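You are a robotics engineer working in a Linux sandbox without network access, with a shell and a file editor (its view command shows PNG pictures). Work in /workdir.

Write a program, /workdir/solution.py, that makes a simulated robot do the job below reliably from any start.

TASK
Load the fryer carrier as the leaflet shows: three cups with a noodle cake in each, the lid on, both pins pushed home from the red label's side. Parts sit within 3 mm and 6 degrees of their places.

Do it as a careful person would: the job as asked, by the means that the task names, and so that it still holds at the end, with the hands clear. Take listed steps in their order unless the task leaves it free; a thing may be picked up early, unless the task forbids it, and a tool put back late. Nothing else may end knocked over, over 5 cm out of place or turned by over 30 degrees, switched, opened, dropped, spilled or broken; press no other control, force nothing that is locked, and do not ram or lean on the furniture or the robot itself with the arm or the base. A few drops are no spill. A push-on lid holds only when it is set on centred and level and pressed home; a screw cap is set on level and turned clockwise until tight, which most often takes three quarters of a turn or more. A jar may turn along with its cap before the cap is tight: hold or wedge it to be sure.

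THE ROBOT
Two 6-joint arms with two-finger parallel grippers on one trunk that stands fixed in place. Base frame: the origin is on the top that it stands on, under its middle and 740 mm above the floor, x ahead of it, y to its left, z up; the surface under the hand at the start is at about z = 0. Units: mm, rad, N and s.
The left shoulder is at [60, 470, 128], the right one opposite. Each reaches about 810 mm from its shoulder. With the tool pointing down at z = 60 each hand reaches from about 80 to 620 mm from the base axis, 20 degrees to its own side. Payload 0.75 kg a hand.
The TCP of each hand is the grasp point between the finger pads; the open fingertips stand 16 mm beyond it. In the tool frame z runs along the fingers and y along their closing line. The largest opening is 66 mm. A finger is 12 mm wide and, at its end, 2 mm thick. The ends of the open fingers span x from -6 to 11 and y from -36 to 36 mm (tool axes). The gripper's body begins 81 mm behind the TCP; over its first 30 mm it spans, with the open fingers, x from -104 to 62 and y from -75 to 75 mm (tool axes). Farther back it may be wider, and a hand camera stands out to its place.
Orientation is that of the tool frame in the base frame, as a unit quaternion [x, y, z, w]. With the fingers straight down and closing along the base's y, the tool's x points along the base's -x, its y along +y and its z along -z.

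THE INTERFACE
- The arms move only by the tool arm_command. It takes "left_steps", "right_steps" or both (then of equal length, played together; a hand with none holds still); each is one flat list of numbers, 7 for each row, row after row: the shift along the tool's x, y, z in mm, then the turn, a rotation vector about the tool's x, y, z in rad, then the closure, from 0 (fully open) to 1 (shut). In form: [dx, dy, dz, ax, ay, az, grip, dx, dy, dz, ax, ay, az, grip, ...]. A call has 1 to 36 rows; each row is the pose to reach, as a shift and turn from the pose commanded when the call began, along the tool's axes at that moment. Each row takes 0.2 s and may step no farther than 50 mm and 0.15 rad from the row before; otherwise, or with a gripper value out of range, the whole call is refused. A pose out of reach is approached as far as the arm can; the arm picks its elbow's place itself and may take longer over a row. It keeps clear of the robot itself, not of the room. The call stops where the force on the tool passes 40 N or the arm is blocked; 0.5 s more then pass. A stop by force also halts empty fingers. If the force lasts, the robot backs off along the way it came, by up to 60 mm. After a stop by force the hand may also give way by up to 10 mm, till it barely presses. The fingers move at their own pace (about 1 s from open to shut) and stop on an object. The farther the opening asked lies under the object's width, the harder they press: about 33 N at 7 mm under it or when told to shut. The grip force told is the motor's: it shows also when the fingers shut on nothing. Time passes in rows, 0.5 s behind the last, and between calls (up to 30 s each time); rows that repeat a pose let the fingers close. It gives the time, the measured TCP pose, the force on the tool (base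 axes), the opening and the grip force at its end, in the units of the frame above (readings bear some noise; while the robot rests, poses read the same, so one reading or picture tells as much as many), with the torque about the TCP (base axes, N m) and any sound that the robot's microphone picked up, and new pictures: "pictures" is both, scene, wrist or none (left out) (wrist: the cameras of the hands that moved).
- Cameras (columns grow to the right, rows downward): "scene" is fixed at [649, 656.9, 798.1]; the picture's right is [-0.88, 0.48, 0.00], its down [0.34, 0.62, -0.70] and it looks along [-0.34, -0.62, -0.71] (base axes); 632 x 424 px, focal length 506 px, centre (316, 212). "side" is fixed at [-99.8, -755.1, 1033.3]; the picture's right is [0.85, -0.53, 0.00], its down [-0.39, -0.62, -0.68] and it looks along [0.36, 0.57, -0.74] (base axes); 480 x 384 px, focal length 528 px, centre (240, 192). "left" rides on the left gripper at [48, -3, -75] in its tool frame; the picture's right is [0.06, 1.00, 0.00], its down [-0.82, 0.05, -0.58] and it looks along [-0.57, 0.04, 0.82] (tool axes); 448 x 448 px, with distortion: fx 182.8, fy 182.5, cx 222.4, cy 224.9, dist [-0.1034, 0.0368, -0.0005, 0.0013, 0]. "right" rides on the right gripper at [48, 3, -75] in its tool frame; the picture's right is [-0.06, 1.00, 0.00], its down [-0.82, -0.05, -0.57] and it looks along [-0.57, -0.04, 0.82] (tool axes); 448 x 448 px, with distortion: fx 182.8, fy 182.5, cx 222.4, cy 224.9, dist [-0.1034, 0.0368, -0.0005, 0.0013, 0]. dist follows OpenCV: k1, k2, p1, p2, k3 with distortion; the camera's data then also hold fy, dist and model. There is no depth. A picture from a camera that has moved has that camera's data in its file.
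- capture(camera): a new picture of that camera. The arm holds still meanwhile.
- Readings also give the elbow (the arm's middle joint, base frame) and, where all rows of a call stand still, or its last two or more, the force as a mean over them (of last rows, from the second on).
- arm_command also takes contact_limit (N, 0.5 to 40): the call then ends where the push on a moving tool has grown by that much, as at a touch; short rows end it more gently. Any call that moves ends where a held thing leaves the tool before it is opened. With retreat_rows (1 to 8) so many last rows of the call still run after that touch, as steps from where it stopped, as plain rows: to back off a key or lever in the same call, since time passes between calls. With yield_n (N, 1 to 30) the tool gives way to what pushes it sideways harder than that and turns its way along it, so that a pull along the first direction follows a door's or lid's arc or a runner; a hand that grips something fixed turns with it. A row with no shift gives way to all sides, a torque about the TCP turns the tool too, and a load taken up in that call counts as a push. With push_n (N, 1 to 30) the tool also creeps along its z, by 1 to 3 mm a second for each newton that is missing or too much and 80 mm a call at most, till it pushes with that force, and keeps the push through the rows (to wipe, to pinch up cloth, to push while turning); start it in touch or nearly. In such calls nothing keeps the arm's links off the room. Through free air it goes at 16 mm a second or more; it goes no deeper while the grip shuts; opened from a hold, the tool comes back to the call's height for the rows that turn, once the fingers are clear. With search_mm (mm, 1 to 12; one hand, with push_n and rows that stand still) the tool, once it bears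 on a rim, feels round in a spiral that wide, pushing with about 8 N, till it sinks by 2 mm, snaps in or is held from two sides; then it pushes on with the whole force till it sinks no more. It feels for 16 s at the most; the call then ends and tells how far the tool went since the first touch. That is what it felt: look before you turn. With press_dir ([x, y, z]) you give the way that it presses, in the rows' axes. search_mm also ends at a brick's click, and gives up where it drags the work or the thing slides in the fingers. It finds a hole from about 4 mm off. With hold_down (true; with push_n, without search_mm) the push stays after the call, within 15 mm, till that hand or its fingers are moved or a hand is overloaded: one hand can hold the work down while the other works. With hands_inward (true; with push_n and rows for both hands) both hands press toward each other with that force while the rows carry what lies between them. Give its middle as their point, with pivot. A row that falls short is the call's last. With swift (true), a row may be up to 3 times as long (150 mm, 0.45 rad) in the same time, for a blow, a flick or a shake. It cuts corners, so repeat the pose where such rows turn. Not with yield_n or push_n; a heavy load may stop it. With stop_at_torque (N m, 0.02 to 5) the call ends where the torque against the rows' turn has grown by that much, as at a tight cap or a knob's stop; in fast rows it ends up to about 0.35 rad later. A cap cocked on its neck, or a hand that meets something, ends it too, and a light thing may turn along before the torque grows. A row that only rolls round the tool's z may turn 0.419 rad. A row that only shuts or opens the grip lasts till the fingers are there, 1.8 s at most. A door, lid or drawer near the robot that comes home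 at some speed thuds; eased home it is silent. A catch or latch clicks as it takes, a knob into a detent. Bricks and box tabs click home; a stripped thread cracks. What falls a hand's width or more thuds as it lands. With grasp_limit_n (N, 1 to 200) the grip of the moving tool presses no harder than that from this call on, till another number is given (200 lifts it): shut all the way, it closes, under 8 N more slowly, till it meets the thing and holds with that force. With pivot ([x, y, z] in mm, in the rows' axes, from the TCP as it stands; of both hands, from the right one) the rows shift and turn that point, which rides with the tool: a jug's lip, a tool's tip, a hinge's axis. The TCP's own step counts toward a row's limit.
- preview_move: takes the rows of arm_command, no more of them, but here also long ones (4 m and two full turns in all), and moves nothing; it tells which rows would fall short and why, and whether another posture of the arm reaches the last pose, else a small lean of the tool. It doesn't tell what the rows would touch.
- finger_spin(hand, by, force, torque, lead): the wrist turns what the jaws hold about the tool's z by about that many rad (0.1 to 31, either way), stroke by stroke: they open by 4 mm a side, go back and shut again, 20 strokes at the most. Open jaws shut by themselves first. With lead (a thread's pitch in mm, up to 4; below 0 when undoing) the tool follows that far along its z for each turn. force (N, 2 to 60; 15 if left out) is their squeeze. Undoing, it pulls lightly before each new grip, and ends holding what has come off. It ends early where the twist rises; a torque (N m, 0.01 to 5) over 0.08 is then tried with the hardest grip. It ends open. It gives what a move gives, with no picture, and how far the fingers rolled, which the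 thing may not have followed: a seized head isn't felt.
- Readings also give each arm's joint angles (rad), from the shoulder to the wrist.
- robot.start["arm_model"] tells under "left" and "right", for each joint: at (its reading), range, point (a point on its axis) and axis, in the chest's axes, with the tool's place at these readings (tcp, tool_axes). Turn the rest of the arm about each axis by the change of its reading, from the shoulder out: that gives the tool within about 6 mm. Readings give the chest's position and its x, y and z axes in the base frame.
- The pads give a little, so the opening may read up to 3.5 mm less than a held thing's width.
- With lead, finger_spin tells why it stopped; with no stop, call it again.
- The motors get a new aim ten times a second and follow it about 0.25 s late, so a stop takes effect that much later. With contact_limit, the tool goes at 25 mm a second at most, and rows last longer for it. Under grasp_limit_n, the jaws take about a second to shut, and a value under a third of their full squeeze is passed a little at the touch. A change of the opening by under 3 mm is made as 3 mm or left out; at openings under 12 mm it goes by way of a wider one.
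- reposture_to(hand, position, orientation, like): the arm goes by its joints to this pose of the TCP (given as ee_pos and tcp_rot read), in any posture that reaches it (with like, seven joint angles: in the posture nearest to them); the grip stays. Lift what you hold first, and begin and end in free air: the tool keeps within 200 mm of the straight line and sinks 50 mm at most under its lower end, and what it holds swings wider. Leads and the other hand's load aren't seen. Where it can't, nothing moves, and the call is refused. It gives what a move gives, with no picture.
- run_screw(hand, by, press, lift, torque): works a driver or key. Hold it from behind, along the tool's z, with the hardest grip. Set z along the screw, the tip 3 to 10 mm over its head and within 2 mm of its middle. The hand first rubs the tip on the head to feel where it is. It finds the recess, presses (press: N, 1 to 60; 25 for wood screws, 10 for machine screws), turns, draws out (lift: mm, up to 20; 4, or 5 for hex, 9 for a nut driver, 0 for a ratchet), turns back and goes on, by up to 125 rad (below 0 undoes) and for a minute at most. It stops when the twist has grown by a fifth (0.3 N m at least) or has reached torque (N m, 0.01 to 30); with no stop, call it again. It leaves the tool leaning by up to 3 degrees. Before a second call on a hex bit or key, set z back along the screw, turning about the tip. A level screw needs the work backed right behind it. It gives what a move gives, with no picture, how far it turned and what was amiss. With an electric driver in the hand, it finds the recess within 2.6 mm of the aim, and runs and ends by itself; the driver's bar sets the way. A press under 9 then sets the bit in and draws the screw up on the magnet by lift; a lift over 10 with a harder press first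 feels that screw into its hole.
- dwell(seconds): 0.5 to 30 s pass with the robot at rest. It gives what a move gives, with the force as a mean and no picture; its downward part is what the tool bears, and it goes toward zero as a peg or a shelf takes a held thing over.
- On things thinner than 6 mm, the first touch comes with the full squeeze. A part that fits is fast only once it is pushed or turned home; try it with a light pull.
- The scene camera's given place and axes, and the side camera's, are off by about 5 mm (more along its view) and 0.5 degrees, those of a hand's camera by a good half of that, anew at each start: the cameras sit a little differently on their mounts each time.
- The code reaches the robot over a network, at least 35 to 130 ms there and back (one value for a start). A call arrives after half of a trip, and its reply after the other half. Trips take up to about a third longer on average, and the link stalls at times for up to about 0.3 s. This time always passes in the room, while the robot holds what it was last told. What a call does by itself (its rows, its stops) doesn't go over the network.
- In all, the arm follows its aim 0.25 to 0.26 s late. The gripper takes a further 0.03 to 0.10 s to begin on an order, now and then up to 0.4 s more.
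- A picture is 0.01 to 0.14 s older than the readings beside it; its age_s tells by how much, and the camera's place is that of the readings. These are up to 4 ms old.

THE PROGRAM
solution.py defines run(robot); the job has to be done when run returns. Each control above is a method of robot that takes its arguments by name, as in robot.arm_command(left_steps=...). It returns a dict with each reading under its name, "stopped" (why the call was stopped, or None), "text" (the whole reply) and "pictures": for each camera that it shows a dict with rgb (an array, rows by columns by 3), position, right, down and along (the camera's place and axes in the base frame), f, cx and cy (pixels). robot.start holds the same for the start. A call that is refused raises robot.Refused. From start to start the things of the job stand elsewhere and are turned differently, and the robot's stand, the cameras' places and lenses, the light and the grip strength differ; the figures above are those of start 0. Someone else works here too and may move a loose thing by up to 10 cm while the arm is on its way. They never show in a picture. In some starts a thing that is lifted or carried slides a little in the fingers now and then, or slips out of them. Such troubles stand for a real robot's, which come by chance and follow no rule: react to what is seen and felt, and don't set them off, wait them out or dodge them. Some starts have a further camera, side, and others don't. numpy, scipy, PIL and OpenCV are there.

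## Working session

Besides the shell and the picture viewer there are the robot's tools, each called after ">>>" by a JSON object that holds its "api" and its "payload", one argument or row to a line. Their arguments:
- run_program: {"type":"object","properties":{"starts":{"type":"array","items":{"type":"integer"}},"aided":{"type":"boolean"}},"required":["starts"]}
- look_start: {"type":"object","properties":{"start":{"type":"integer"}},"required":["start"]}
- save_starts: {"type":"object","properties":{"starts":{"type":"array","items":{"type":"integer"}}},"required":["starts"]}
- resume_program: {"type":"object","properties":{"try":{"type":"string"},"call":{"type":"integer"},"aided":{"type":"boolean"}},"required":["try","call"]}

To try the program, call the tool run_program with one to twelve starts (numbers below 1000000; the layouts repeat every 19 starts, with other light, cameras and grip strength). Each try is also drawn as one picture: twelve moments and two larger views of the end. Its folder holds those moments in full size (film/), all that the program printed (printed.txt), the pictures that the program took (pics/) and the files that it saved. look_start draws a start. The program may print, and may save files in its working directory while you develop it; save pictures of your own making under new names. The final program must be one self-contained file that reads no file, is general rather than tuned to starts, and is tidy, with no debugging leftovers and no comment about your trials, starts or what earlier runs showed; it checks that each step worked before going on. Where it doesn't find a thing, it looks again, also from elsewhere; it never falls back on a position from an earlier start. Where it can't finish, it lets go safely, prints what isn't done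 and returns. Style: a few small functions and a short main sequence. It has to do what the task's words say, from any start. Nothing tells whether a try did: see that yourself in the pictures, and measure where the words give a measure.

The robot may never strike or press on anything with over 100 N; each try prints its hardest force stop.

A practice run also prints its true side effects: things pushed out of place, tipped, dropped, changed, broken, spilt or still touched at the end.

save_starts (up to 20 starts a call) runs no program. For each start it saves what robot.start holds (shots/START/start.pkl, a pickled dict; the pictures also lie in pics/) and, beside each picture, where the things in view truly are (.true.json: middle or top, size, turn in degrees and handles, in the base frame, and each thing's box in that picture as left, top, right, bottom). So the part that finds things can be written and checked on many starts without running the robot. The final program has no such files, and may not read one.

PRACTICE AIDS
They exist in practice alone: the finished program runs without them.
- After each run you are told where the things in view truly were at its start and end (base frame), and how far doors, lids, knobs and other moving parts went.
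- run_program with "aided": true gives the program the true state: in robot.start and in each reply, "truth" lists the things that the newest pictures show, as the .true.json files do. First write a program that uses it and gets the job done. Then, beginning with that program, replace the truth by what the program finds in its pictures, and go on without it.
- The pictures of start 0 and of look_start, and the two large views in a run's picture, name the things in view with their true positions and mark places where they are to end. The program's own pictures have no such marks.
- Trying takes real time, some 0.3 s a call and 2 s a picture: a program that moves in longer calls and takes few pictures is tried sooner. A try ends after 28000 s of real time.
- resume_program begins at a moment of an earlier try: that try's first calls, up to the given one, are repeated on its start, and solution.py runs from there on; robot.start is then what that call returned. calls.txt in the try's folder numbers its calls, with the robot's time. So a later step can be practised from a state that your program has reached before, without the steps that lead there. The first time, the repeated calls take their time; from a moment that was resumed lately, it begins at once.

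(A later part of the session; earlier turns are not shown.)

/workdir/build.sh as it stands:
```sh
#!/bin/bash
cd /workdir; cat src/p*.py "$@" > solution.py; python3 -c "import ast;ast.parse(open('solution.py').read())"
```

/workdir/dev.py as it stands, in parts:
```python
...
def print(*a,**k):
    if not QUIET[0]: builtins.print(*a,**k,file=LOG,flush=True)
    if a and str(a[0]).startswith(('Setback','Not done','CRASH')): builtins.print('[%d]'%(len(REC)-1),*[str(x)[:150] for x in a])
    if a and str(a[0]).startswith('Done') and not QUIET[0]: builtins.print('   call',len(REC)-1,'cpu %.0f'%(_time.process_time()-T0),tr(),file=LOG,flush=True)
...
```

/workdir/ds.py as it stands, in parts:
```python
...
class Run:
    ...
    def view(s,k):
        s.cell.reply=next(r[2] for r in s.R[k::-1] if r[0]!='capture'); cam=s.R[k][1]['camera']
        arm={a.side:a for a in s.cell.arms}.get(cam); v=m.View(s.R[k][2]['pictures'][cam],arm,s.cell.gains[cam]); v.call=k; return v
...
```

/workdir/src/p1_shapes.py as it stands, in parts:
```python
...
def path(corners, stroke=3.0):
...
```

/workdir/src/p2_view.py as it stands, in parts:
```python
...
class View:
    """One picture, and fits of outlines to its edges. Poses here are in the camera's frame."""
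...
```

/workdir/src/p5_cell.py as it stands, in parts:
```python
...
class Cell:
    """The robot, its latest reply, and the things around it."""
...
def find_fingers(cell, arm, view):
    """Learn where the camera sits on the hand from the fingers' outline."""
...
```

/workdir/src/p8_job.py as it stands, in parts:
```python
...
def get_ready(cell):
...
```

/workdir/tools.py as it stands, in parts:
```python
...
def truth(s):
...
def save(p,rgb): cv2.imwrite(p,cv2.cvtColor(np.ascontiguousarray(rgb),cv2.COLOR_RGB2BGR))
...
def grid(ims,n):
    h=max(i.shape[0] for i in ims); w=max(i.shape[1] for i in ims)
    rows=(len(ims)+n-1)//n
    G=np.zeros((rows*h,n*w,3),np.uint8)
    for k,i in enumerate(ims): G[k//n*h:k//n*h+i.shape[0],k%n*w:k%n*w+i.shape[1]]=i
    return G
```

```bash
cd /workdir && cat src/p7_moves.py src/p8_job.py
```

```text
# ---------------------------------------------------------------- choosing grasps

# Height and heading of the pinch on the part, the width felt, the opening, the force, and the height over
# its seat at which the part is lined up.
Grasp = collections.namedtuple("Grasp", "height heading width opening force entry")
GRASPS = {CUP: Grasp(33, 0, 55, OPEN, 12, 21), CAKE: Grasp(27, 0, 40, OPEN, 3, 48),
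          LID: Grasp(17, np.pi / 2, 15.6, 40, 200, 31), PIN: Grasp(1.5, 0, 17.5, 36, 200, 0)}
PINCH = frame((2.5, 0, 10))
PITCHES = (0.05, 0.25, 0.45, 0.62, 0.78, 0.9)
# A way to have a part at its goal, and a plan to pick a part up for that way.
Way = collections.namedtuple("Way", "cost arm grip roll brace", defaults=(0, None))
Plan = collections.namedtuple("Plan", "cost way thing grip")


def cheapest(options):
    return min(options, key=lambda option: option[0], default=(np.inf, None))


def grip_on(kind, pitch, reverse=False):
    """The tool's pose in the part's frame."""
    return hand_down((0, 0, GRASPS[kind].height), GRASPS[kind].heading + np.pi * reverse, pitch) @ inv(PINCH)


def effort(cell, arm, pose, gap, ignore=(), lean=False):
    """How awkward a pose of the hand is; infinite where it can't be taken. With lean it may be tilted to reach."""
    stretch = arm.stretch(pose)
    joints = arm.solve(pose) if 200 < stretch < STRETCH + (25 if lean else -8) else None
    if joints is None or arm.solve(raised(pose, CRUISE - pose[2, 3]), joints) is None:
        return np.inf
    room = cell.clearance(arm.hull(joints, gap), ignore)
    if room < 1:
        return np.inf
    strain = max(stretch - 520, 0) / 30 + max(stretch - STRETCH, 0) / 4
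    return 10 / room + strain + np.arccos(-pose[2, 2]) + abs(joints[3]) + (joints[5] / 2.7) ** 6


def best_turn(cell, arm, thing, pose, grip, lean=False):
    """The easiest way to have the part at a pose with this grip: its effort, and the turn about the upright."""
    turns = [flat(0, 0, 0, 2 * np.pi * k / thing.kind.turns) for k in range(thing.kind.turns)]
    gap = GRASPS[thing.kind].opening
    return cheapest((effort(cell, arm, pose @ turn @ grip, gap, [thing], lean), turn) for turn in turns)


def ways_to(cell, thing, goal):
    grips = [grip_on(thing.kind, pitch, reverse) for pitch in PITCHES for reverse in {False, thing.kind is PIN}]
    ways = [Way(best_turn(cell, arm, thing, goal, grip)[0], arm, grip) for arm in cell.arms for grip in grips]
    return [way for way in ways if way.cost < np.inf]


def plan_pick(cell, thing, pose, ways):
    best = Plan(np.inf, None, thing, None)
    for way in sorted(ways, key=lambda way: way.cost):
        if way.cost < best.cost:
            cost, turn = best_turn(cell, way.arm, thing, pose, way.grip, lean=True)
            best = cheapest([best, Plan(way.cost + cost, way, thing, turn @ way.grip)])
    return best


def free_spots(cell, thing):
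    """Bare places for the part, first those that both arms reach best."""
    spots = sorted(itertools.product(range(70, 500, 30), range(-300, 301, 30)),
                   key=lambda spot: max(norm(spot - arm.shoulder[:2]) for arm in cell.arms))
    for (x, y), k in itertools.product(spots, range(8 // thing.kind.turns or 1)):
        pose = flat(x, y, thing.kind.rest * (thing.kind is PIN), k * np.pi / 4)
        points = carry(pose, thing.kind.points)
        if cell.clearance(np.c_[points, np.zeros(len(points))], [thing]) > 25:
            yield pose


def plan_relay(cell, things, ways):
    """A spot from which a part can go one of the ways: the whole cost, the pick that brings it there, the spot."""
    options = []
    for spot in itertools.islice(free_spots(cell, things[0]), 400):
        onward = plan_pick(cell, things[0], spot, ways).cost
        if onward < np.inf:
            there = ways_to(cell, things[0], spot)
            plan = cheapest(plan_pick(cell, thing, thing.pose(), there) for thing in things)
            options.append((plan.cost + onward, plan, spot))
        if len(options) >= 16:
            break
    return cheapest(options)


# ---------------------------------------------------------------- handling

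def check_load(cell, arm, view):
    """Measure how the part sits in the fingers."""
    thing = arm.load
    if abs(arm.gap - GRASPS[thing.kind].width) < 6:
        for shift, degrees in ((2, 3), (7, 15)):
            sliding = spread((shift, 0.4, shift), (1, degrees, 1))
            pose, score = cell.measure(view, thing, thing.pose(), moved_spread(inv(thing.seat) @ PINCH, sliding))
            if score > GOOD + 0.05:
                thing.seat = inv(arm.pose()) @ pose
                return
    raise Setback(f"the {thing.kind.name} has slipped")


def look(cell, arm, thing, shift=4, degrees=2):
    """Check the hand's load and the place of a thing on the table in a new picture."""
    view = cell.capture(arm)
    if arm.load:
        check_load(cell, arm, view)
    if not cell.observe(view, thing, shift, degrees) and not cell.observe(view, thing, 12, 8):
        thing.lose()
        raise Setback(f"the {thing.kind.name} is not where it was")
    return view


def lower(arm, pose, within=1.5):
    """Go down to a pose without overshooting it; False if the hand is held up."""
    if arm.pose()[2, 3] > pose[2, 3] + 12:
        arm.slide(raised(pose, 7), 6)
    for _ in range(4):
        arm.slide(pose, 4)
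        if arm.pose()[2, 3] < pose[2, 3] + within:
            return True
    return False


def pick(cell, plan):
    arm, thing, grasp = plan.way.arm, plan.thing, GRASPS[plan.thing.kind]
    over = thing.kind.points[:, 2].max() - grasp.height + 18
    cell.go_above(arm, thing.pose() @ plan.grip)
    arm.set_fingers(grasp.opening)
    planned = thing.pose()
    look(cell, arm, thing, 6, 4)
    arm.slide(raised(thing.pose() @ plan.grip, over + 15), 20)
    look(cell, arm, thing)
    pose = thing.pose() @ plan.grip
    if norm((thing.pose() - planned)[:3, 3]) > 3 and effort(cell, arm, pose, arm.gap, [thing], True) == np.inf:
        raise Setback(f"the {thing.kind.name} needs another grasp")
    arm.settle(raised(pose, over), (1.5, 1.5, 4))
    if not lower(arm, pose, 2):
        raise Setback(f"the hand doesn't get down to the {thing.kind.name}")
    arm.settle(pose, (2, 2, 2), 3)
    arm.set_fingers(0, grasp.force)
    if abs(arm.gap - grasp.width) > 5:
        raise Setback(f"the {thing.kind.name} was missed")
    arm.load = thing
    thing.attach(arm, twist(step_of(inv(arm.pose()) @ pose) * (1, 0, 1, 0, 1, 0)) @ inv(plan.grip))
    arm.rise(pose[2, 3] + 40, 8)
    check_load(cell, arm, cell.capture(arm))


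def let_go(arm):
    opening = GRASPS[arm.load.kind].opening if arm.load else OPEN
    arm.set_fingers(opening)
    if arm.gap < opening - 5:
        arm.set_fingers(arm.gap - 4)
    arm.load = None
    arm.rise(arm.pose()[2, 3] + 65)


def put_down(cell, arm, spot):
    thing = arm.load
    spot = spot @ best_turn(cell, arm, thing, spot, inv(thing.seat))[1]
    cell.go_above(arm, spot @ inv(thing.seat))
    arm.slide(raised(spot @ inv(thing.seat), 30), 15)
    check_load(cell, arm, cell.capture(arm))
    lower(arm, raised(spot @ inv(thing.seat), -0.5))
    thing.put(thing.pose(), 3, 3)
    let_go(arm)


def empty_hand(cell, arm):
    """Set the arm's load down on the nearest bare place."""
    if arm.load:
        spots = sorted(free_spots(cell, arm.load), key=lambda spot: norm((spot - arm.pose())[:2, 3]))
        for spot in spots:
            if best_turn(cell, arm, arm.load, spot, inv(arm.load.seat))[0] < 5:
                return put_down(cell, arm, spot)
        raise Setback(f"no room to set the {arm.load.kind.name} down")


def fetch(cell, kind, ways):
    """Get a loose part into a hand, held for one of the ways; returns that way."""
    for way in sorted(ways, key=lambda way: way.cost):
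        load = way.arm.load
        if load and load.kind is kind and norm(load.seat[:3, 2] - way.grip[2, :3]) < 0.12:
            return way
    for arm in cell.arms:
        empty_hand(cell, arm)
    loose = [thing for thing in cell.known(kind) if not thing.holder]
    if not loose or not ways:
        raise Setback(f"no {kind.name} can be brought to its place")
    plan = cheapest(plan_pick(cell, thing, thing.pose(), ways) for thing in loose)
    relay = plan_relay(cell, loose, ways) if plan.cost > cheapest(ways).cost + 4 else (np.inf,)
    if relay[0] + 1.5 < plan.cost:
        pick(cell, relay[1])
        put_down(cell, relay[1].way.arm, relay[2])
        return fetch(cell, kind, ways)
    if not plan.way:
        raise Setback(f"no way to reach the {kind.name}")
    pick(cell, plan)
    return plan.way


# ---------------------------------------------------------------- the steps of the job

def pin_seat(y, depth=SHANK, roll=0):
    return frame((depth - 8 - PIN_TIP, y, HOLE), (roll, 0, 0))


def seated(cell, kind, y):
    return next((thing for thing in cell.known(kind)
                 if thing.holder is cell.carrier and abs(thing.seat[1, 3] - y) < 20), None)


def is_in_place(cell, view, thing):
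    if thing.kind is CAKE:
        top = carry(inv(view.camera()) @ thing.pose(), circle(np.array((0, 0, 36)), 12)[:, :3])
        return view.colour("yellow")[view.cells(top)].mean() > 0.5
    pose, score = cell.measure(view, thing, thing.pose(), spread(1.5, 1.5))
    return score > GOOD - 0.05 and norm((pose - thing.pose())[:3, 3]) < 5


def set_in(cell, kind, y, height):
    """Bring a cup, a cake or the lid to its place in the carrier, and check that it sits there."""
    seat = flat(0, y, height)
    lowest = cell.carrier.pose() @ raised(seat, 25 * (kind is CAKE))
    arm = fetch(cell, kind, ways_to(cell, Thing(Belief(), kind), lowest)).arm
    thing, entry = arm.load, GRASPS[kind].entry
    turn = best_turn(cell, arm, thing, lowest, inv(thing.seat))[1]

    def goal(above=0, aside=0):
        return cell.carrier.pose() @ flat(aside, 0, above) @ seat @ turn @ inv(thing.seat)

    cell.go_above(arm, goal(0, -70 * (kind is LID)))
    look(cell, arm, cell.carrier)
    arm.slide(goal(max(entry + 10, arm.pose()[2, 3] - goal()[2, 3] - 15 if kind is LID else 0)), 15)
    if kind is LID:
        arm.slide(goal(entry + 10), 15)
    look(cell, arm, cell.carrier)
    arm.settle(goal(entry), (0.8, 0.8, 3), 10)
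    if kind is CAKE:
        release = goal(RIM + 3.5 - carry(goal(), hand_points(40))[:, 2].min())
        arrived = lower(arm, release) and arm.pose()[2, 3] > release[2, 3] - 2 or arm.settle(release, (2, 2, 1.5), 5)
    else:
        arrived = lower(arm, goal(-1), 3)
        check_load(cell, arm, cell.capture(arm))
        arrived = arrived and (inv(cell.carrier.pose()) @ thing.pose())[2, 3] < height + 4
    cell.carrier.loosen(1, 0.5)
    if not arrived:
        raise Setback(f"the {kind.name} doesn't go in")
    thing.attach(cell.carrier, seat @ turn)
    let_go(arm)
    if not is_in_place(cell, look(cell, arm, cell.carrier), thing):
        thing.lose()
        raise Setback(f"the {kind.name} doesn't sit in its place")


def braces(cell, arm, y):
    """Ways to press the shut fingers on the lid, the nearer to the post the better: cost, pose and hull."""
    tips, options = inv(frame(FINGER[1] * (1, 0, 1))), []
    points = [(0, along, RIM + (31 if abs(along) < 28 else 4)) for along in (-75, -42, -15, 15, 42, 75)]
    for point, heading, pitch in itertools.product(points, np.arange(12) * np.pi / 6, (0.2, 0.45, 0.65, 0.85)):
        grip = hand_down(point, heading, pitch) @ tips
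        cost = effort(cell, arm, cell.carrier.pose() @ raised(grip, 8), 0) + abs(point[1] - y) / 35
        if cost < np.inf:
            options.append((cost, grip, arm.hull(arm.solve(cell.carrier.pose() @ grip), 0)))
    return sorted(options, key=lambda option: option[0])


def ways_to_post(cell, y):
    """Ways to feed a pin into the post while the other hand holds the carrier down."""
    ways = []
    for arm in cell.arms:
        holds = functools.cache(functools.partial(braces, cell, cell.other(arm), y))
        for pitch, roll in itertools.product((-0.45, -0.25, *PITCHES[:5]), (0, -0.25, 0.25)):
            grip = grip_on(PIN, pitch)
            poses = [cell.carrier.pose() @ raised(pin_seat(y, depth, roll), up) @ grip
                     for depth, up in ((20, 0), (-15, 0), (-15, 70))]
            cost = max(effort(cell, arm, pose, GRASPS[PIN].opening) for pose in poses) + 6 * abs(roll)
            if cost < np.inf:
                hull, best = np.vstack([arm.hull(arm.solve(pose), GRASPS[PIN].opening) for pose in poses]), (np.inf,)
                for more, hold, other_hull in holds():
                    room = room_between(hull, other_hull) if more < best[0] else 0
                    best = cheapest([best, (more + 10 / room if room > 1 else np.inf, hold)])
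                ways += [Way(cost + best[0], arm, grip, roll, best[1])] if best[0] < np.inf else []
    return ways


def brace(cell, arm, grip):
    """Hold the carrier down by pressing the shut fingers on the lid."""
    cell.go_above(arm, cell.carrier.pose() @ grip)
    look(cell, arm, cell.carrier)
    arm.set_fingers(0, 10)
    pose = cell.carrier.pose() @ grip
    arm.slide(raised(pose, 45), 15)
    arm.settle(raised(pose, 35), (3, 3, 5))
    arm.bracing = True
    lower(arm, pose, 2)
    arm.send([np.zeros(6)] * 10, push_n=25, hold_down=True, press_dir=[float(v) for v in -arm.pose()[2, :3]])
    cell.carrier.loosen(6, 1.5)


def unbrace(arm):
    if arm.bracing:
        arm.bracing = False
        arm.rise(CRUISE - 10)
        arm.set_fingers(OPEN)


def insert_pin(cell, arm, y, roll):
    """Feed the pin into its post, look by look, until the gripper can span its head and the post."""
    pin = arm.load

    def goal(depth):
        return cell.carrier.pose() @ pin_seat(y, depth, roll) @ inv(pin.seat)

    cell.go_above(arm, goal(-15))
    look(cell, arm, cell.carrier)
    arm.slide(raised(goal(-15), 12), 15)
    arm.slide(goal(-10), 6)
    look(cell, arm, cell.carrier)
    arm.settle(goal(-3), (1.5, 1.5, 0.8), 8, carry(pin.seat, (PIN_TIP, 0, 0)))
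    depths = [-3]
    try:
        while depths[-1] < 20 and (len(depths) < 4 or depths[-1] > depths[-4] + 2.5):
            arm.slide(goal(depths[-1] + 6), 3)
            look(cell, arm, cell.carrier)
            depths.append((inv(cell.carrier.pose()) @ pin.pose())[0, 3] + 8 + PIN_TIP)
        if depths[-1] < 11:
            raise Setback("the pin doesn't go in")
    except Setback:
        arm.slide(flat(*cell.carrier.pose()[:2, 0] * -(depths[-1] + 18)) @ arm.pose(), 4)
        raise
    pin.attach(cell.carrier, pin_seat(y, depths[-1], roll))
    let_go(arm)


def squeeze_pin(cell, pin, y):
    """Push the pin home with one finger on its head and the other behind the post, above the hole."""
    span = PIN_HEAD - pin.seat[0, 3] + 8
    grips = [frame((8 - span / 2, y, HOLE), (tilt, 0, 0)) @ frame(turn=(0, -0.11, 0))
             @ hand_down((0, 0, 3), heading) @ frame((-3.5, 0, -16))
             for tilt in np.linspace(-0.6, 0.6, 9) for heading in (-np.pi / 2, np.pi / 2)]
    cost, arm, grip = min(((effort(cell, arm, cell.carrier.pose() @ grip, OPEN, [pin]), arm, grip)
                           for arm in cell.arms for grip in grips), key=lambda option: option[0])
    if cost == np.inf:
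        raise Setback("a pin is out of reach")
    cell.go_above(arm, cell.carrier.pose() @ grip)
    arm.set_fingers(OPEN)
    look(cell, arm, cell.carrier)
    arm.slide(raised(cell.carrier.pose() @ grip, 25), 15)
    look(cell, arm, cell.carrier)
    pose = cell.carrier.pose() @ grip
    arm.settle(raised(pose, 14), (1, 1, 2))
    lower(arm, pose, 0.8)
    arm.settle(pose, (1.5, 1.5, 0.9), 5)
    arm.set_fingers(0, 200)
    arm.send([np.zeros(6)] * 3)
    gap = arm.gap
    arm.set_fingers(min(gap + 12, OPEN))
    arm.rise(pose[2, 3] + 45, 8)
    cell.carrier.loosen(4, 2)
    view = look(cell, arm, cell.carrier)
    pose, score = cell.measure(view, pin, cell.carrier.pose() @ pin_seat(y), spread((6, 1, 1), (12, 2, 2)))
    if score < GOOD:
        pin.lose()
        raise Setback("the pin has left its post")
    pin.seat = flat((inv(cell.carrier.pose()) @ pose)[0, 3], y, HOLE)
    if not 38 < gap < 41.5 or pin.seat[0, 3] < pin_seat(y)[0, 3] - 2:
        raise Setback("the pin is not home")


def lock(cell, y):
    if not seated(cell, PIN, y):
        way = fetch(cell, PIN, ways_to_post(cell, y))
        brace(cell, cell.other(way.arm), way.brace)
        insert_pin(cell, way.arm, y, way.roll)
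        cell.park(way.arm)
        unbrace(cell.other(way.arm))
    squeeze_pin(cell, seated(cell, PIN, y), y)


def get_ready(cell):
    views = look_around(cell, cell.arms)
    identify(cell, views, (CARRIER, LEAFLET))
    find_missing(cell, (), (CARRIER,))
    for arm in cell.arms:
        calibrate(cell, arm)
    identify(cell, views, (DISH,))
    find_missing(cell, views)


def recover(cell):
    """Get the hands clear and find whatever has been lost."""
    views = []
    for arm in sorted(cell.arms, key=lambda arm: arm.bracing):
        if arm.load and abs(arm.gap - GRASPS[arm.load.kind].width) >= 6:
            arm.load.lose()
            arm.load = None
        unbrace(arm)
        if not arm.load and arm.gap < 30:
            arm.set_fingers(45)
        if arm.pose()[2, 3] < CRUISE + 20:
            arm.rise(CRUISE + 40)
            views.append(cell.capture(arm))
    find_missing(cell, views)


def attempt(cell, step, *arguments):
    for tries_left in range(5, -1, -1):
        try:
            return step(cell, *arguments)
        except Setback as trouble:
            print("Setback:", trouble)
            if not tries_left:
                raise
            recover(cell)


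def run(robot):
    cell = Cell(robot)
    for arm in cell.arms:
        find_fingers(cell, arm, View(robot.start["pictures"][arm.side], arm))
    steps = [("finding the parts", get_ready),
             *[(f"cup {k}", set_in, CUP, y, FLOOR) for k, y in enumerate(WELLS, 1)],
             *[(f"cake {k}", set_in, CAKE, y, FLOOR + 3.5) for k, y in enumerate(WELLS, 1)],
             ("lid", set_in, LID, 0, RIM),
             *[(f"pin {k}", lock, y) for k, y in enumerate(POSTS, 1)]]
    try:
        while steps:
            attempt(cell, *steps[0][1:])
            print("Done:", steps.pop(0)[0])
    except Setback:
        print("Not done:", ", ".join(step[0] for step in steps))
        for arm in cell.arms:
            empty_hand(cell, arm)
    for arm in cell.arms:
        cell.park(arm)
```

```bash
cd /workdir && cat dev.py; cat stub_identify; cat ds.py; cat plan_test.py; cat lg.sh; cat rv.py; ls; ls runs | tail -30
```

```text
# ---- development aids
import pickle, time as _time, builtins, sys, os, inspect
REC=[]; OVER=[0]; QUIET=[False]; MOVES=[]; CAMS={}; TRUTH=[None]; CELL=[None]
LOG=open('log.txt','w'); T0=_time.process_time()
def print(*a,**k):
    if not QUIET[0]: builtins.print(*a,**k,file=LOG,flush=True)
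    if a and str(a[0]).startswith(('Setback','Not done','CRASH')): builtins.print('[%d]'%(len(REC)-1),*[str(x)[:150] for x in a])
    if a and str(a[0]).startswith('Done') and not QUIET[0]: builtins.print('   call',len(REC)-1,'cpu %.0f'%(_time.process_time()-T0),tr(),file=LOG,flush=True)
def tr(): return ' '.join('%s(%d,%d,%d|%d,%d)'%(t['name'][-4:].strip(),*t['centre'],t['yaw'],t['tilt']) for t in TRUTH[0] or [] if t['centre'][2]>24 and 'leaf' not in t['name'])
class Tap:
    def __init__(s,robot):
        s.robot=robot; s.start=robot.start; s.Refused=robot.Refused; s.n=0; s.pre=[]
        if robot.start.get('time_s',1)>0.01 and os.path.exists('/workdir/resume.txt'):
            run,n=open('/workdir/resume.txt').read().split()
            s.pre=pickle.load(open(f'/workdir/runs/{run}/rec.pkl','rb'))[:int(n)+1]; s.start=s.pre[0][2]
        REC.append(('start',{},s.start)); TRUTH[0]=s.start.get('truth')
    def __getattr__(s,name):
        f=getattr(s.robot,name)
        def call(**k):
            s.n+=1; QUIET[0]=s.n<len(s.pre)
            if QUIET[0]: assert s.pre[s.n][0]==name,('desync',s.n)
            r=s.pre[s.n][2] if QUIET[0] else f(**k); REC.append((name,k,r))
            if r.get('truth') and r.get('pictures'): TRUTH[0]=r['truth']
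            x=[l[:200] for l in r['text'].split('\n') if not l.startswith(('left_','right_','chest','time','truth','left joints','right joints','pictures','stops so far','taken'))]
            if x or r['stopped']: print('   [%d]'%s.n,x or r['stopped'])
            return r
        return call
np.set_printoptions(precision=1,suppress=True,linewidth=200)
def show(e): return '%s %s'%(np.round(e[:3],1),np.round(np.degrees(e[3:]),1))
_follow=Arm.follow
def follow_logged(self,course,**k):
    q0,p0=self.joints,self.play.copy()
    try: _follow(self,course,**k)
    finally: MOVES.append((len(REC)-1,self.side,q0,p0,np.array(course),self.joints,self.softness(self.joints)))
Arm.follow=follow_logged
_settle=Arm.settle
def settle_logged(self,pose,*a,**k):
    n=len(REC); r=_settle(self,pose,*a,**k); print('  settle',r,len(REC)-n,show(gap_between(self.pose(),pose))); return r
Arm.settle=settle_logged
_fing=Arm.set_fingers
def fing_logged(self,o,*a):
    _fing(self,o,*a)
    if o==0 or abs(self.gap-o)>2: print('  fingers [%d]'%(len(REC)-1),self.side,o,self.gap,self.cell.reply[self.side+'_finger_force'])
Arm.set_fingers=fing_logged
_lower=lower
def lower(arm,pose,*a):
    n=len(REC); r=_lower(arm,pose,*a); print('  lower [%d]'%(len(REC)-1),r,len(REC)-n,show(gap_between(arm.pose(),pose)),arm.cell.reply[arm.side+'_force']); return r
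_pick=pick
def pick(cell,plan):
    g=plan.thing.pose()@plan.grip
    print('PICK [%d]'%(len(REC)-1),plan.thing.kind.name,plan.way.arm.side,'cost %.1f'%plan.cost,g[:3,3],'pitch %.2f'%np.arccos(-g[2,2]),plan.way.arm.solve(g)); return _pick(cell,plan)
_capture=Cell.capture
def capture_logged(self,c):
    v=_capture(self,c); v.call=len(REC)-1; return v
Cell.capture=capture_logged
_fit=View.fit
def fit_logged(self,outline_at,layer,guess,cov):
    f=_fit(self,outline_at,layer,guess,cov)
    fr=sys._getframe(1); th=fr.f_locals.get('thing'); name=th.kind.name if th else '-'
    cam=self.camera(); OVER[0]+=1; call=getattr(self,'call',0); CAMS[call]=cam
    print('  fit %d [%d] %s %s %.2f len %d moved %s at %s'%(OVER[0],call,fr.f_code.co_name[:4],name,f.score,f.length,show(gap_between(cam@f.pose,cam@guess)),np.round((cam@f.pose)[:3,3],1)))
    if QUIET[0]: return f
    im=cv2.resize(self.picture['rgb'],None,fx=2,fy=2,interpolation=cv2.INTER_CUBIC)
    o=outline_at(f.pose); X=carry(f.pose,o[:,:3])
    for u in self.project(X[self.shows(X)]): cv2.circle(im,tuple(int(v) for v in np.round(u*2+.5)),1,(255,0,255),-1)
    cv2.putText(im,'%d %s %.2f'%(OVER[0],name,f.score),(5,25),0,.8,(255,255,0),2)
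    os.makedirs('ov',exist_ok=True); cv2.imwrite('ov/%03d.jpg'%OVER[0],im[:700,:,::-1] if self.arm else im[:,:,::-1],[1,80])
    return f
View.fit=fit_logged
def truth_pose(t):
    n=t['name']; c=np.array(t['centre']); a=np.radians(t['yaw'])
    if 'fryer' in n: return CARRIER,flat(c[0],c[1],0,a+np.pi/2)@flat(-74.5,0)
    if 'cup' in n: return CUP,flat(c[0],c[1],c[2]-23)
    if 'noodle' in n: return CAKE,flat(c[0],c[1],c[2]-18)
    if 'lid' in n: return LID,flat(c[0],c[1],c[2]-15.5,a+np.pi/2)
    if 'pin' in n: return PIN,flat(c[0],c[1],c[2],a+np.pi/2)@flat(-17,0)
    if 'dish' in n: return DISH,flat(c[0],c[1],0,a+np.pi/2)
    if 'leaflet' in n: return LEAFLET,flat(c[0],c[1],0,a+np.pi/2)
    return None,None
if os.path.exists('/workdir/stub_identify'):
    def identify(cell,views,kinds=None):
        T=[t for v in views for t in REC[v.call][2].get('truth',[])]
        for t in T[::-1]:
            k,p=truth_pose(t)
            free=[x for x in cell.things if x.kind is k and not x.found]
            if k in kinds and free and p[2,3]<12 and all(norm((o.pose()-p)[:2,3])>20 for o in cell.known(k)): free[0].put(p,4,3)
_run=run
_cell=Cell.__init__
def cell_init(self,r): _cell(self,r); CELL[0]=self
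Cell.__init__=cell_init
def run(robot):
    try: _run(Tap(robot))
    except Exception:
        import traceback; print('CRASH'); print(traceback.format_exc()); raise
    finally:
        pickle.dump(REC,open('rec.pkl','wb')); pickle.dump((MOVES,CAMS,CELL[0].belief.state),open('moves.pkl','wb'))
import sys,glob,os,pickle; os.environ['OMP_NUM_THREADS']=os.environ['OPENBLAS_NUM_THREADS']='1'
from replay import *; from rv import rec; from tools import *
from numpy.linalg import inv,norm
os.makedirs('/tmp/w',exist_ok=True); os.chdir('/tmp/w'); m=module('/workdir/solution.py'); m.QUIET[0]=True
np.set_printoptions(precision=1,suppress=True,linewidth=200)
class Run:
    def __init__(s,name,calibrated=True):
        s.R=R=rec(name); s.name=name
        class Rb: start=R[0][2]
        s.cell=m.Cell(Rb); s.moves,s.cams,st=pickle.load(open(f'/workdir/runs/{name}/moves.pkl','rb'))
        if calibrated: s.cell.belief.state[:42]=st[:42]
        s.caps=[k for k,r in enumerate(R) if r[0]=='capture']
    def view(s,k):
        s.cell.reply=next(r[2] for r in s.R[k::-1] if r[0]!='capture'); cam=s.R[k][1]['camera']
        arm={a.side:a for a in s.cell.arms}.get(cam); v=m.View(s.R[k][2]['pictures'][cam],arm,s.cell.gains[cam]); v.call=k; return v
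    def truth(s,k): return [(*m.truth_pose(t),t) for t in s.R[k][2].get('truth',[])]
def runs(pat): return sorted(os.path.basename(r) for r in glob.glob('/workdir/runs/'+pat) if os.path.exists(r+'/rec.pkl'))
def draw(v,pose,outline,im=None,k=1,col=(255,0,255)):
    im=up(v.picture['rgb'],k).copy() if im is None else im; X=m.carry(pose,outline[:,:3])
    for u in v.project(X[v.shows(X)]): cv2.circle(im,tuple(int(x) for x in np.round(u*k+(k-1)/2)),1 if k>1 else 0,col,-1)
    return im
import sys,time; from replay import *; from tools import *
os.chdir('/tmp'); m=module('/workdir/solution.py')
for s in map(int,sys.argv[1:]):
    class Rb: start=load(s)
    cell=m.Cell(Rb); t0=time.time()
    for t in truth(s):
        k,p=m.truth_pose(t); f=[x for x in cell.things if x.kind is k and not x.found]
        if f: f[0].put(p,1,1)
    out=[]; C=cell.carrier.pose()
    def do(kind,ways,final):
        loose=[t for t in cell.known(kind) if not t.holder]
        if not loose or not ways: out.append('NONE'); return
        pl=m.cheapest(m.plan_pick(cell,t,t.pose(),ways) for t in loose); txt=''
        if not pl.way:
            try: pl,spot=m.plan_relay(cell,loose,ways)
            except m.Setback: out.append(kind.name+':FAIL'); return
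            txt='(%s%.0f>%d,%d)'%(pl.way.arm.side[0],pl.cost,*spot[:2,3]); pl.thing.put(spot,1,1); pl=m.plan_pick(cell,pl.thing,spot,ways)
        out.append('%s:%s%s%.1f/%.1f'%(kind.name[:3],txt,pl.way.arm.side[0],pl.cost,np.arcsin(pl.way.grip[0,2]) if kind is m.PIN else np.arccos(-pl.grip[2,2]))); pl.thing.attach(cell.carrier,final); return pl
    W=lambda k,seat: m.ways_to(cell,m.Thing(m.Belief(),k),C@seat)
    for y in m.WELLS: do(m.CUP,W(m.CUP,m.flat(0,y,m.FLOOR)),m.flat(0,y,m.FLOOR))
    for y in m.WELLS: do(m.CAKE,W(m.CAKE,m.flat(0,y,m.FLOOR+28)),m.flat(0,y,m.FLOOR+3))
    do(m.LID,W(m.LID,m.flat(0,0,m.RIM)),m.flat(0,0,m.RIM))
    for y in m.POSTS:
        pl=do(m.PIN,m.ways_to_post(cell,y),m.pin_seat(y))
        if pl: out.append('r%.2f b%d/%.1f'%(pl.way.roll,(pl.way.brace@m.frame((8,0,16)))[1,3],np.arccos(-pl.way.brace[2,2])))
    print(s,' '.join(out),'%.0fs'%(time.time()-t0),flush=True)
#!/bin/bash
# lg.sh RUN FROM TO : log lines between two call numbers
awk -v a=$2 -v b=$3 '{ if (match($0,/\[[0-9]+\]/)) c=substr($0,RSTART+1,RLENGTH-2)+0; if (c>=a && c<=b) print }' runs/$1/log.txt | cut -c1-${4:-200}
import sys,pickle,numpy as np,cv2
from tools import *
def rec(run): return pickle.load(open(f'/workdir/runs/{run}/rec.pkl','rb'))
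if __name__=='__main__':
    R=rec(sys.argv[1]); ims=[]
    for k in sys.argv[2:]:
        n,a,r=R[int(k)]
        for c,p in r['pictures'].items():
            im=p['rgb'].copy()
            if c in('left','right'): im=up(im[90:340,80:370],1.6)
            cv2.putText(im,f'{k} {c}',(4,16),0,.5,(255,255,0),1); ims.append(im)
    save('v/r.png',grid(ims,3))
a1.py
a2.py
a3.py
a4.py
a5.py
a6.py
a7.py
a8.py
b1.py
b2.py
b3.py
b4.py
b5.py
build.sh
cams6.pkl
ck.py
col.py
dev.py
ds.py
ex2.py
exp.py
fits.pkl
fr.pkl
fr1.py
fr2.pkl
fr3.py
gc.pkl
gf.pkl
kin.py
lag.pkl
lg.sh
map.py
ov
pics
plan_test.py
pt2.py
pt3.py
replay.py
runs
rv.py
shots
sol_006.py
sol_007.py
solution.py
src
start0
stub_identify
tools.py
v
vis.py
002_start2
003_start0
004_start0
004_start10
004_start11
005_start0
006_start0
007_start0
008_start0
009_start0
010_start0
011_start20
011_start21
011_start22
011_start24
011_start25
011_start26
011_start27
011_start30
012_start21
```

```bash
cd /workdir && cat tools.py replay.py && cat > sv.py <<'EOF'
from ds import *
r=Run(sys.argv[1]); ims=[]
for k in r.caps[:12]:
    v=r.view(k); im=v.picture['rgb']
    if v.arm: ims.append(im[:345].copy())
save('/workdir/v/s.png',grid([cv2.resize(i,None,fx=.75,fy=.75,interpolation=cv2.INTER_AREA) for i in ims],5))
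EOF
python3 sv.py 011_start20
```

```text
import pickle, json, numpy as np, cv2
def load(s): return pickle.load(open(f'/workdir/shots/{s}/start.pkl','rb'))
def truth(s):
    T={}
    out=[]
    for c in ['scene','side','left','right']:
        try: t=json.load(open(f'/workdir/shots/{s}/pics/000_{c}.true.json'))['things']
        except FileNotFoundError: continue
        for a in t:
            k=(a['name'],tuple(a['centre']))
            if k not in T: T[k]=a; out.append(a)
    return out
def save(p,rgb): cv2.imwrite(p,cv2.cvtColor(np.ascontiguousarray(rgb),cv2.COLOR_RGB2BGR))
def up(im,k): return cv2.resize(im,None,fx=k,fy=k,interpolation=cv2.INTER_CUBIC)
def grid(ims,n):
    h=max(i.shape[0] for i in ims); w=max(i.shape[1] for i in ims)
    rows=(len(ims)+n-1)//n
    G=np.zeros((rows*h,n*w,3),np.uint8)
    for k,i in enumerate(ims): G[k//n*h:k//n*h+i.shape[0],k%n*w:k%n*w+i.shape[1]]=i
    return G
import pickle,sys,io,contextlib,importlib.util,os,numpy as np
class Replay:
    Refused=RuntimeError
    def __init__(s,R): s.R=R; s.k=0; s.start=R[0][2]
    def __getattr__(s,n):
        def call(**k):
            s.k+=1; assert s.R[s.k][0]==n,(s.k,n,s.R[s.k][0]); return s.R[s.k][2]
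        return call
def module(path):
    sp=importlib.util.spec_from_file_location('sol',path); m=importlib.util.module_from_spec(sp); sp.loader.exec_module(m); return m
```

View /workdir/v/s.png

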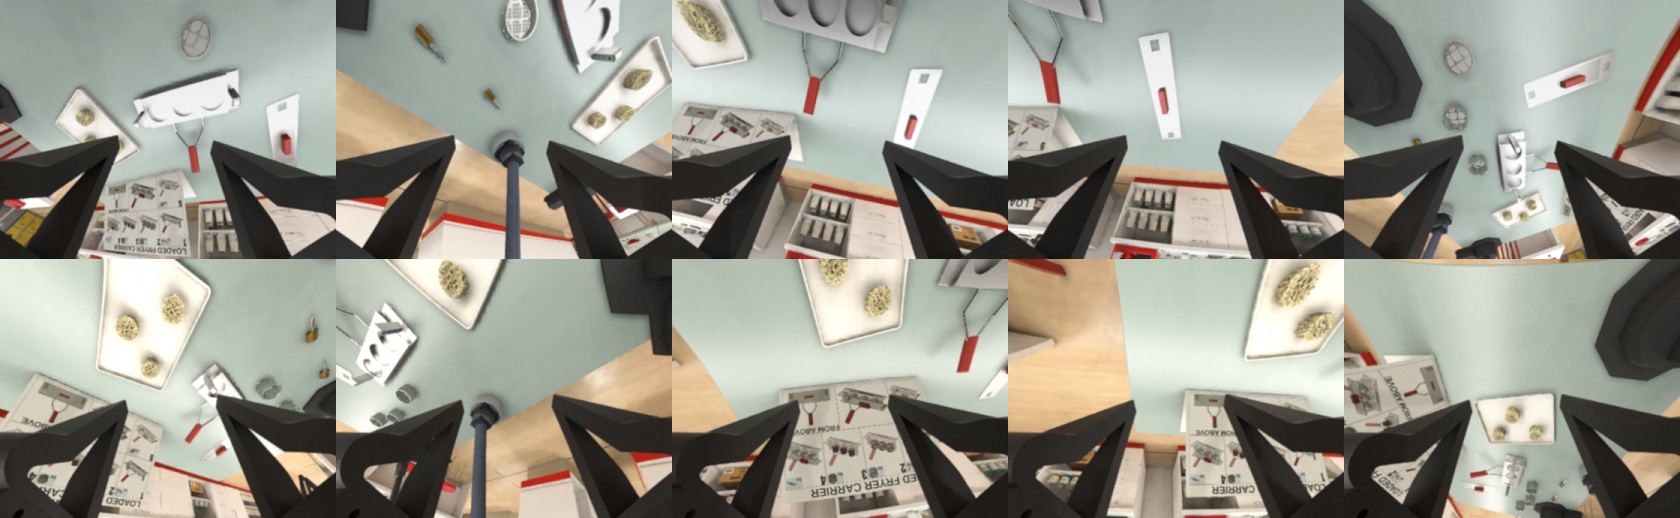

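```bash
cd /workdir && cat >> dev.py <<'EOF'
if os.path.exists('/workdir/survey_only'):
    def _run(robot):
        cell=Cell(robot)
        for arm in cell.arms: find_fingers(cell, arm, View(robot.start["pictures"][arm.side], arm))
        get_ready(cell)
EOF
touch survey_only; ./build.sh dev.py; python3 - <<'EOF'
from tools import *
for s in range(19):
    T=truth(s); print(s,[(t['name'][:7],[int(c) for c in t['centre'][:2]],int(t['yaw'])) for t in T if 'leaf' in t['name'] or 'dish' in t['name'] or 'pin' in t['name']], sorted({t['name'] for t in T if not any(k in t['name'] for k in ('leaf','dish','pin','cup','noodle','lid','fryer'))}))
EOF
```

```text
0 [('brass l', [188, 247], -64), ('brass l', [169, 172], 120), ('white c', [307, -237], -97), ('leaflet', [610, -162], -87)] []
1 [('brass l', [78, 284], 172), ('brass l', [78, 124], 170), ('white c', [328, -183], -76), ('leaflet', [663, -164], -86)] []
2 [('brass l', [472, -3], 4), ('brass l', [236, -47], -55), ('leaflet', [625, -125], -89), ('white c', [199, -236], -84)] []
3 [('brass l', [145, 256], 19), ('brass l', [244, -80], -29), ('white c', [380, -304], -105), ('leaflet', [684, -212], -89)] []
4 [('brass l', [386, 241], -89), ('brass l', [172, 254], -170), ('white c', [296, -214], -81), ('leaflet', [597, -241], -83)] []
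5 [('brass l', [230, 371], -162), ('brass l', [288, 247], -36), ('white c', [407, -304], -91), ('leaflet', [675, -181], -89)] []
6 [('brass l', [215, 120], -72), ('brass l', [240, 35], -95), ('white c', [249, -165], -113), ('leaflet', [670, -70], -89)] []
7 [('brass l', [236, 240], -14), ('brass l', [130, 197], -168), ('white c', [254, -189], -76), ('leaflet', [664, -102], -95)] []
8 [('brass l', [173, -47], 84), ('brass l', [262, -33], 17), ('white c', [399, -265], -100), ('leaflet', [675, -262], -93)] []
9 [('brass l', [431, 308], 72), ('brass l', [157, 205], -57), ('white c', [233, -168], -110), ('leaflet', [664, -46], -88)] []
10 [('brass l', [195, 228], 100), ('brass l', [171, 84], 137), ('white c', [306, -218], -97), ('leaflet', [598, -235], -87)] []
11 [('brass l', [41, 182], -148), ('brass l', [163, 19], -37), ('white c', [304, -259], -93), ('leaflet', [621, -194], -91)] []
12 [('brass l', [151, 244], -164), ('brass l', [112, 36], 80), ('white c', [283, -257], -97), ('leaflet', [616, -128], -89)] []
13 [('brass l', [433, 304], 119), ('brass l', [199, -76], 177), ('white c', [393, -205], -77), ('leaflet', [684, -127], -90)] []
14 [('brass l', [134, -4], 72), ('brass l', [402, -126], -118), ('white c', [201, -215], -84), ('leaflet', [631, -169], -91)] []
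15 [('brass l', [166, 266], 53), ('brass l', [107, 10], -43), ('white c', [327, -255], -98), ('leaflet', [633, -196], -91)] []
16 [('brass l', [84, 308], -50), ('brass l', [29, 184], 163), ('leaflet', [475, -94], -88), ('white c', [203, -192], -70)] []
17 [('brass l', [217, 270], -20), ('brass l', [131, 286], -102), ('white c', [358, -190], -103), ('leaflet', [673, -129], -89)] []
18 [('brass l', [227, 142], 149), ('brass l', [501, -226], -120), ('white c', [209, -234], -84), ('leaflet', [675, -246], -90)] []
```

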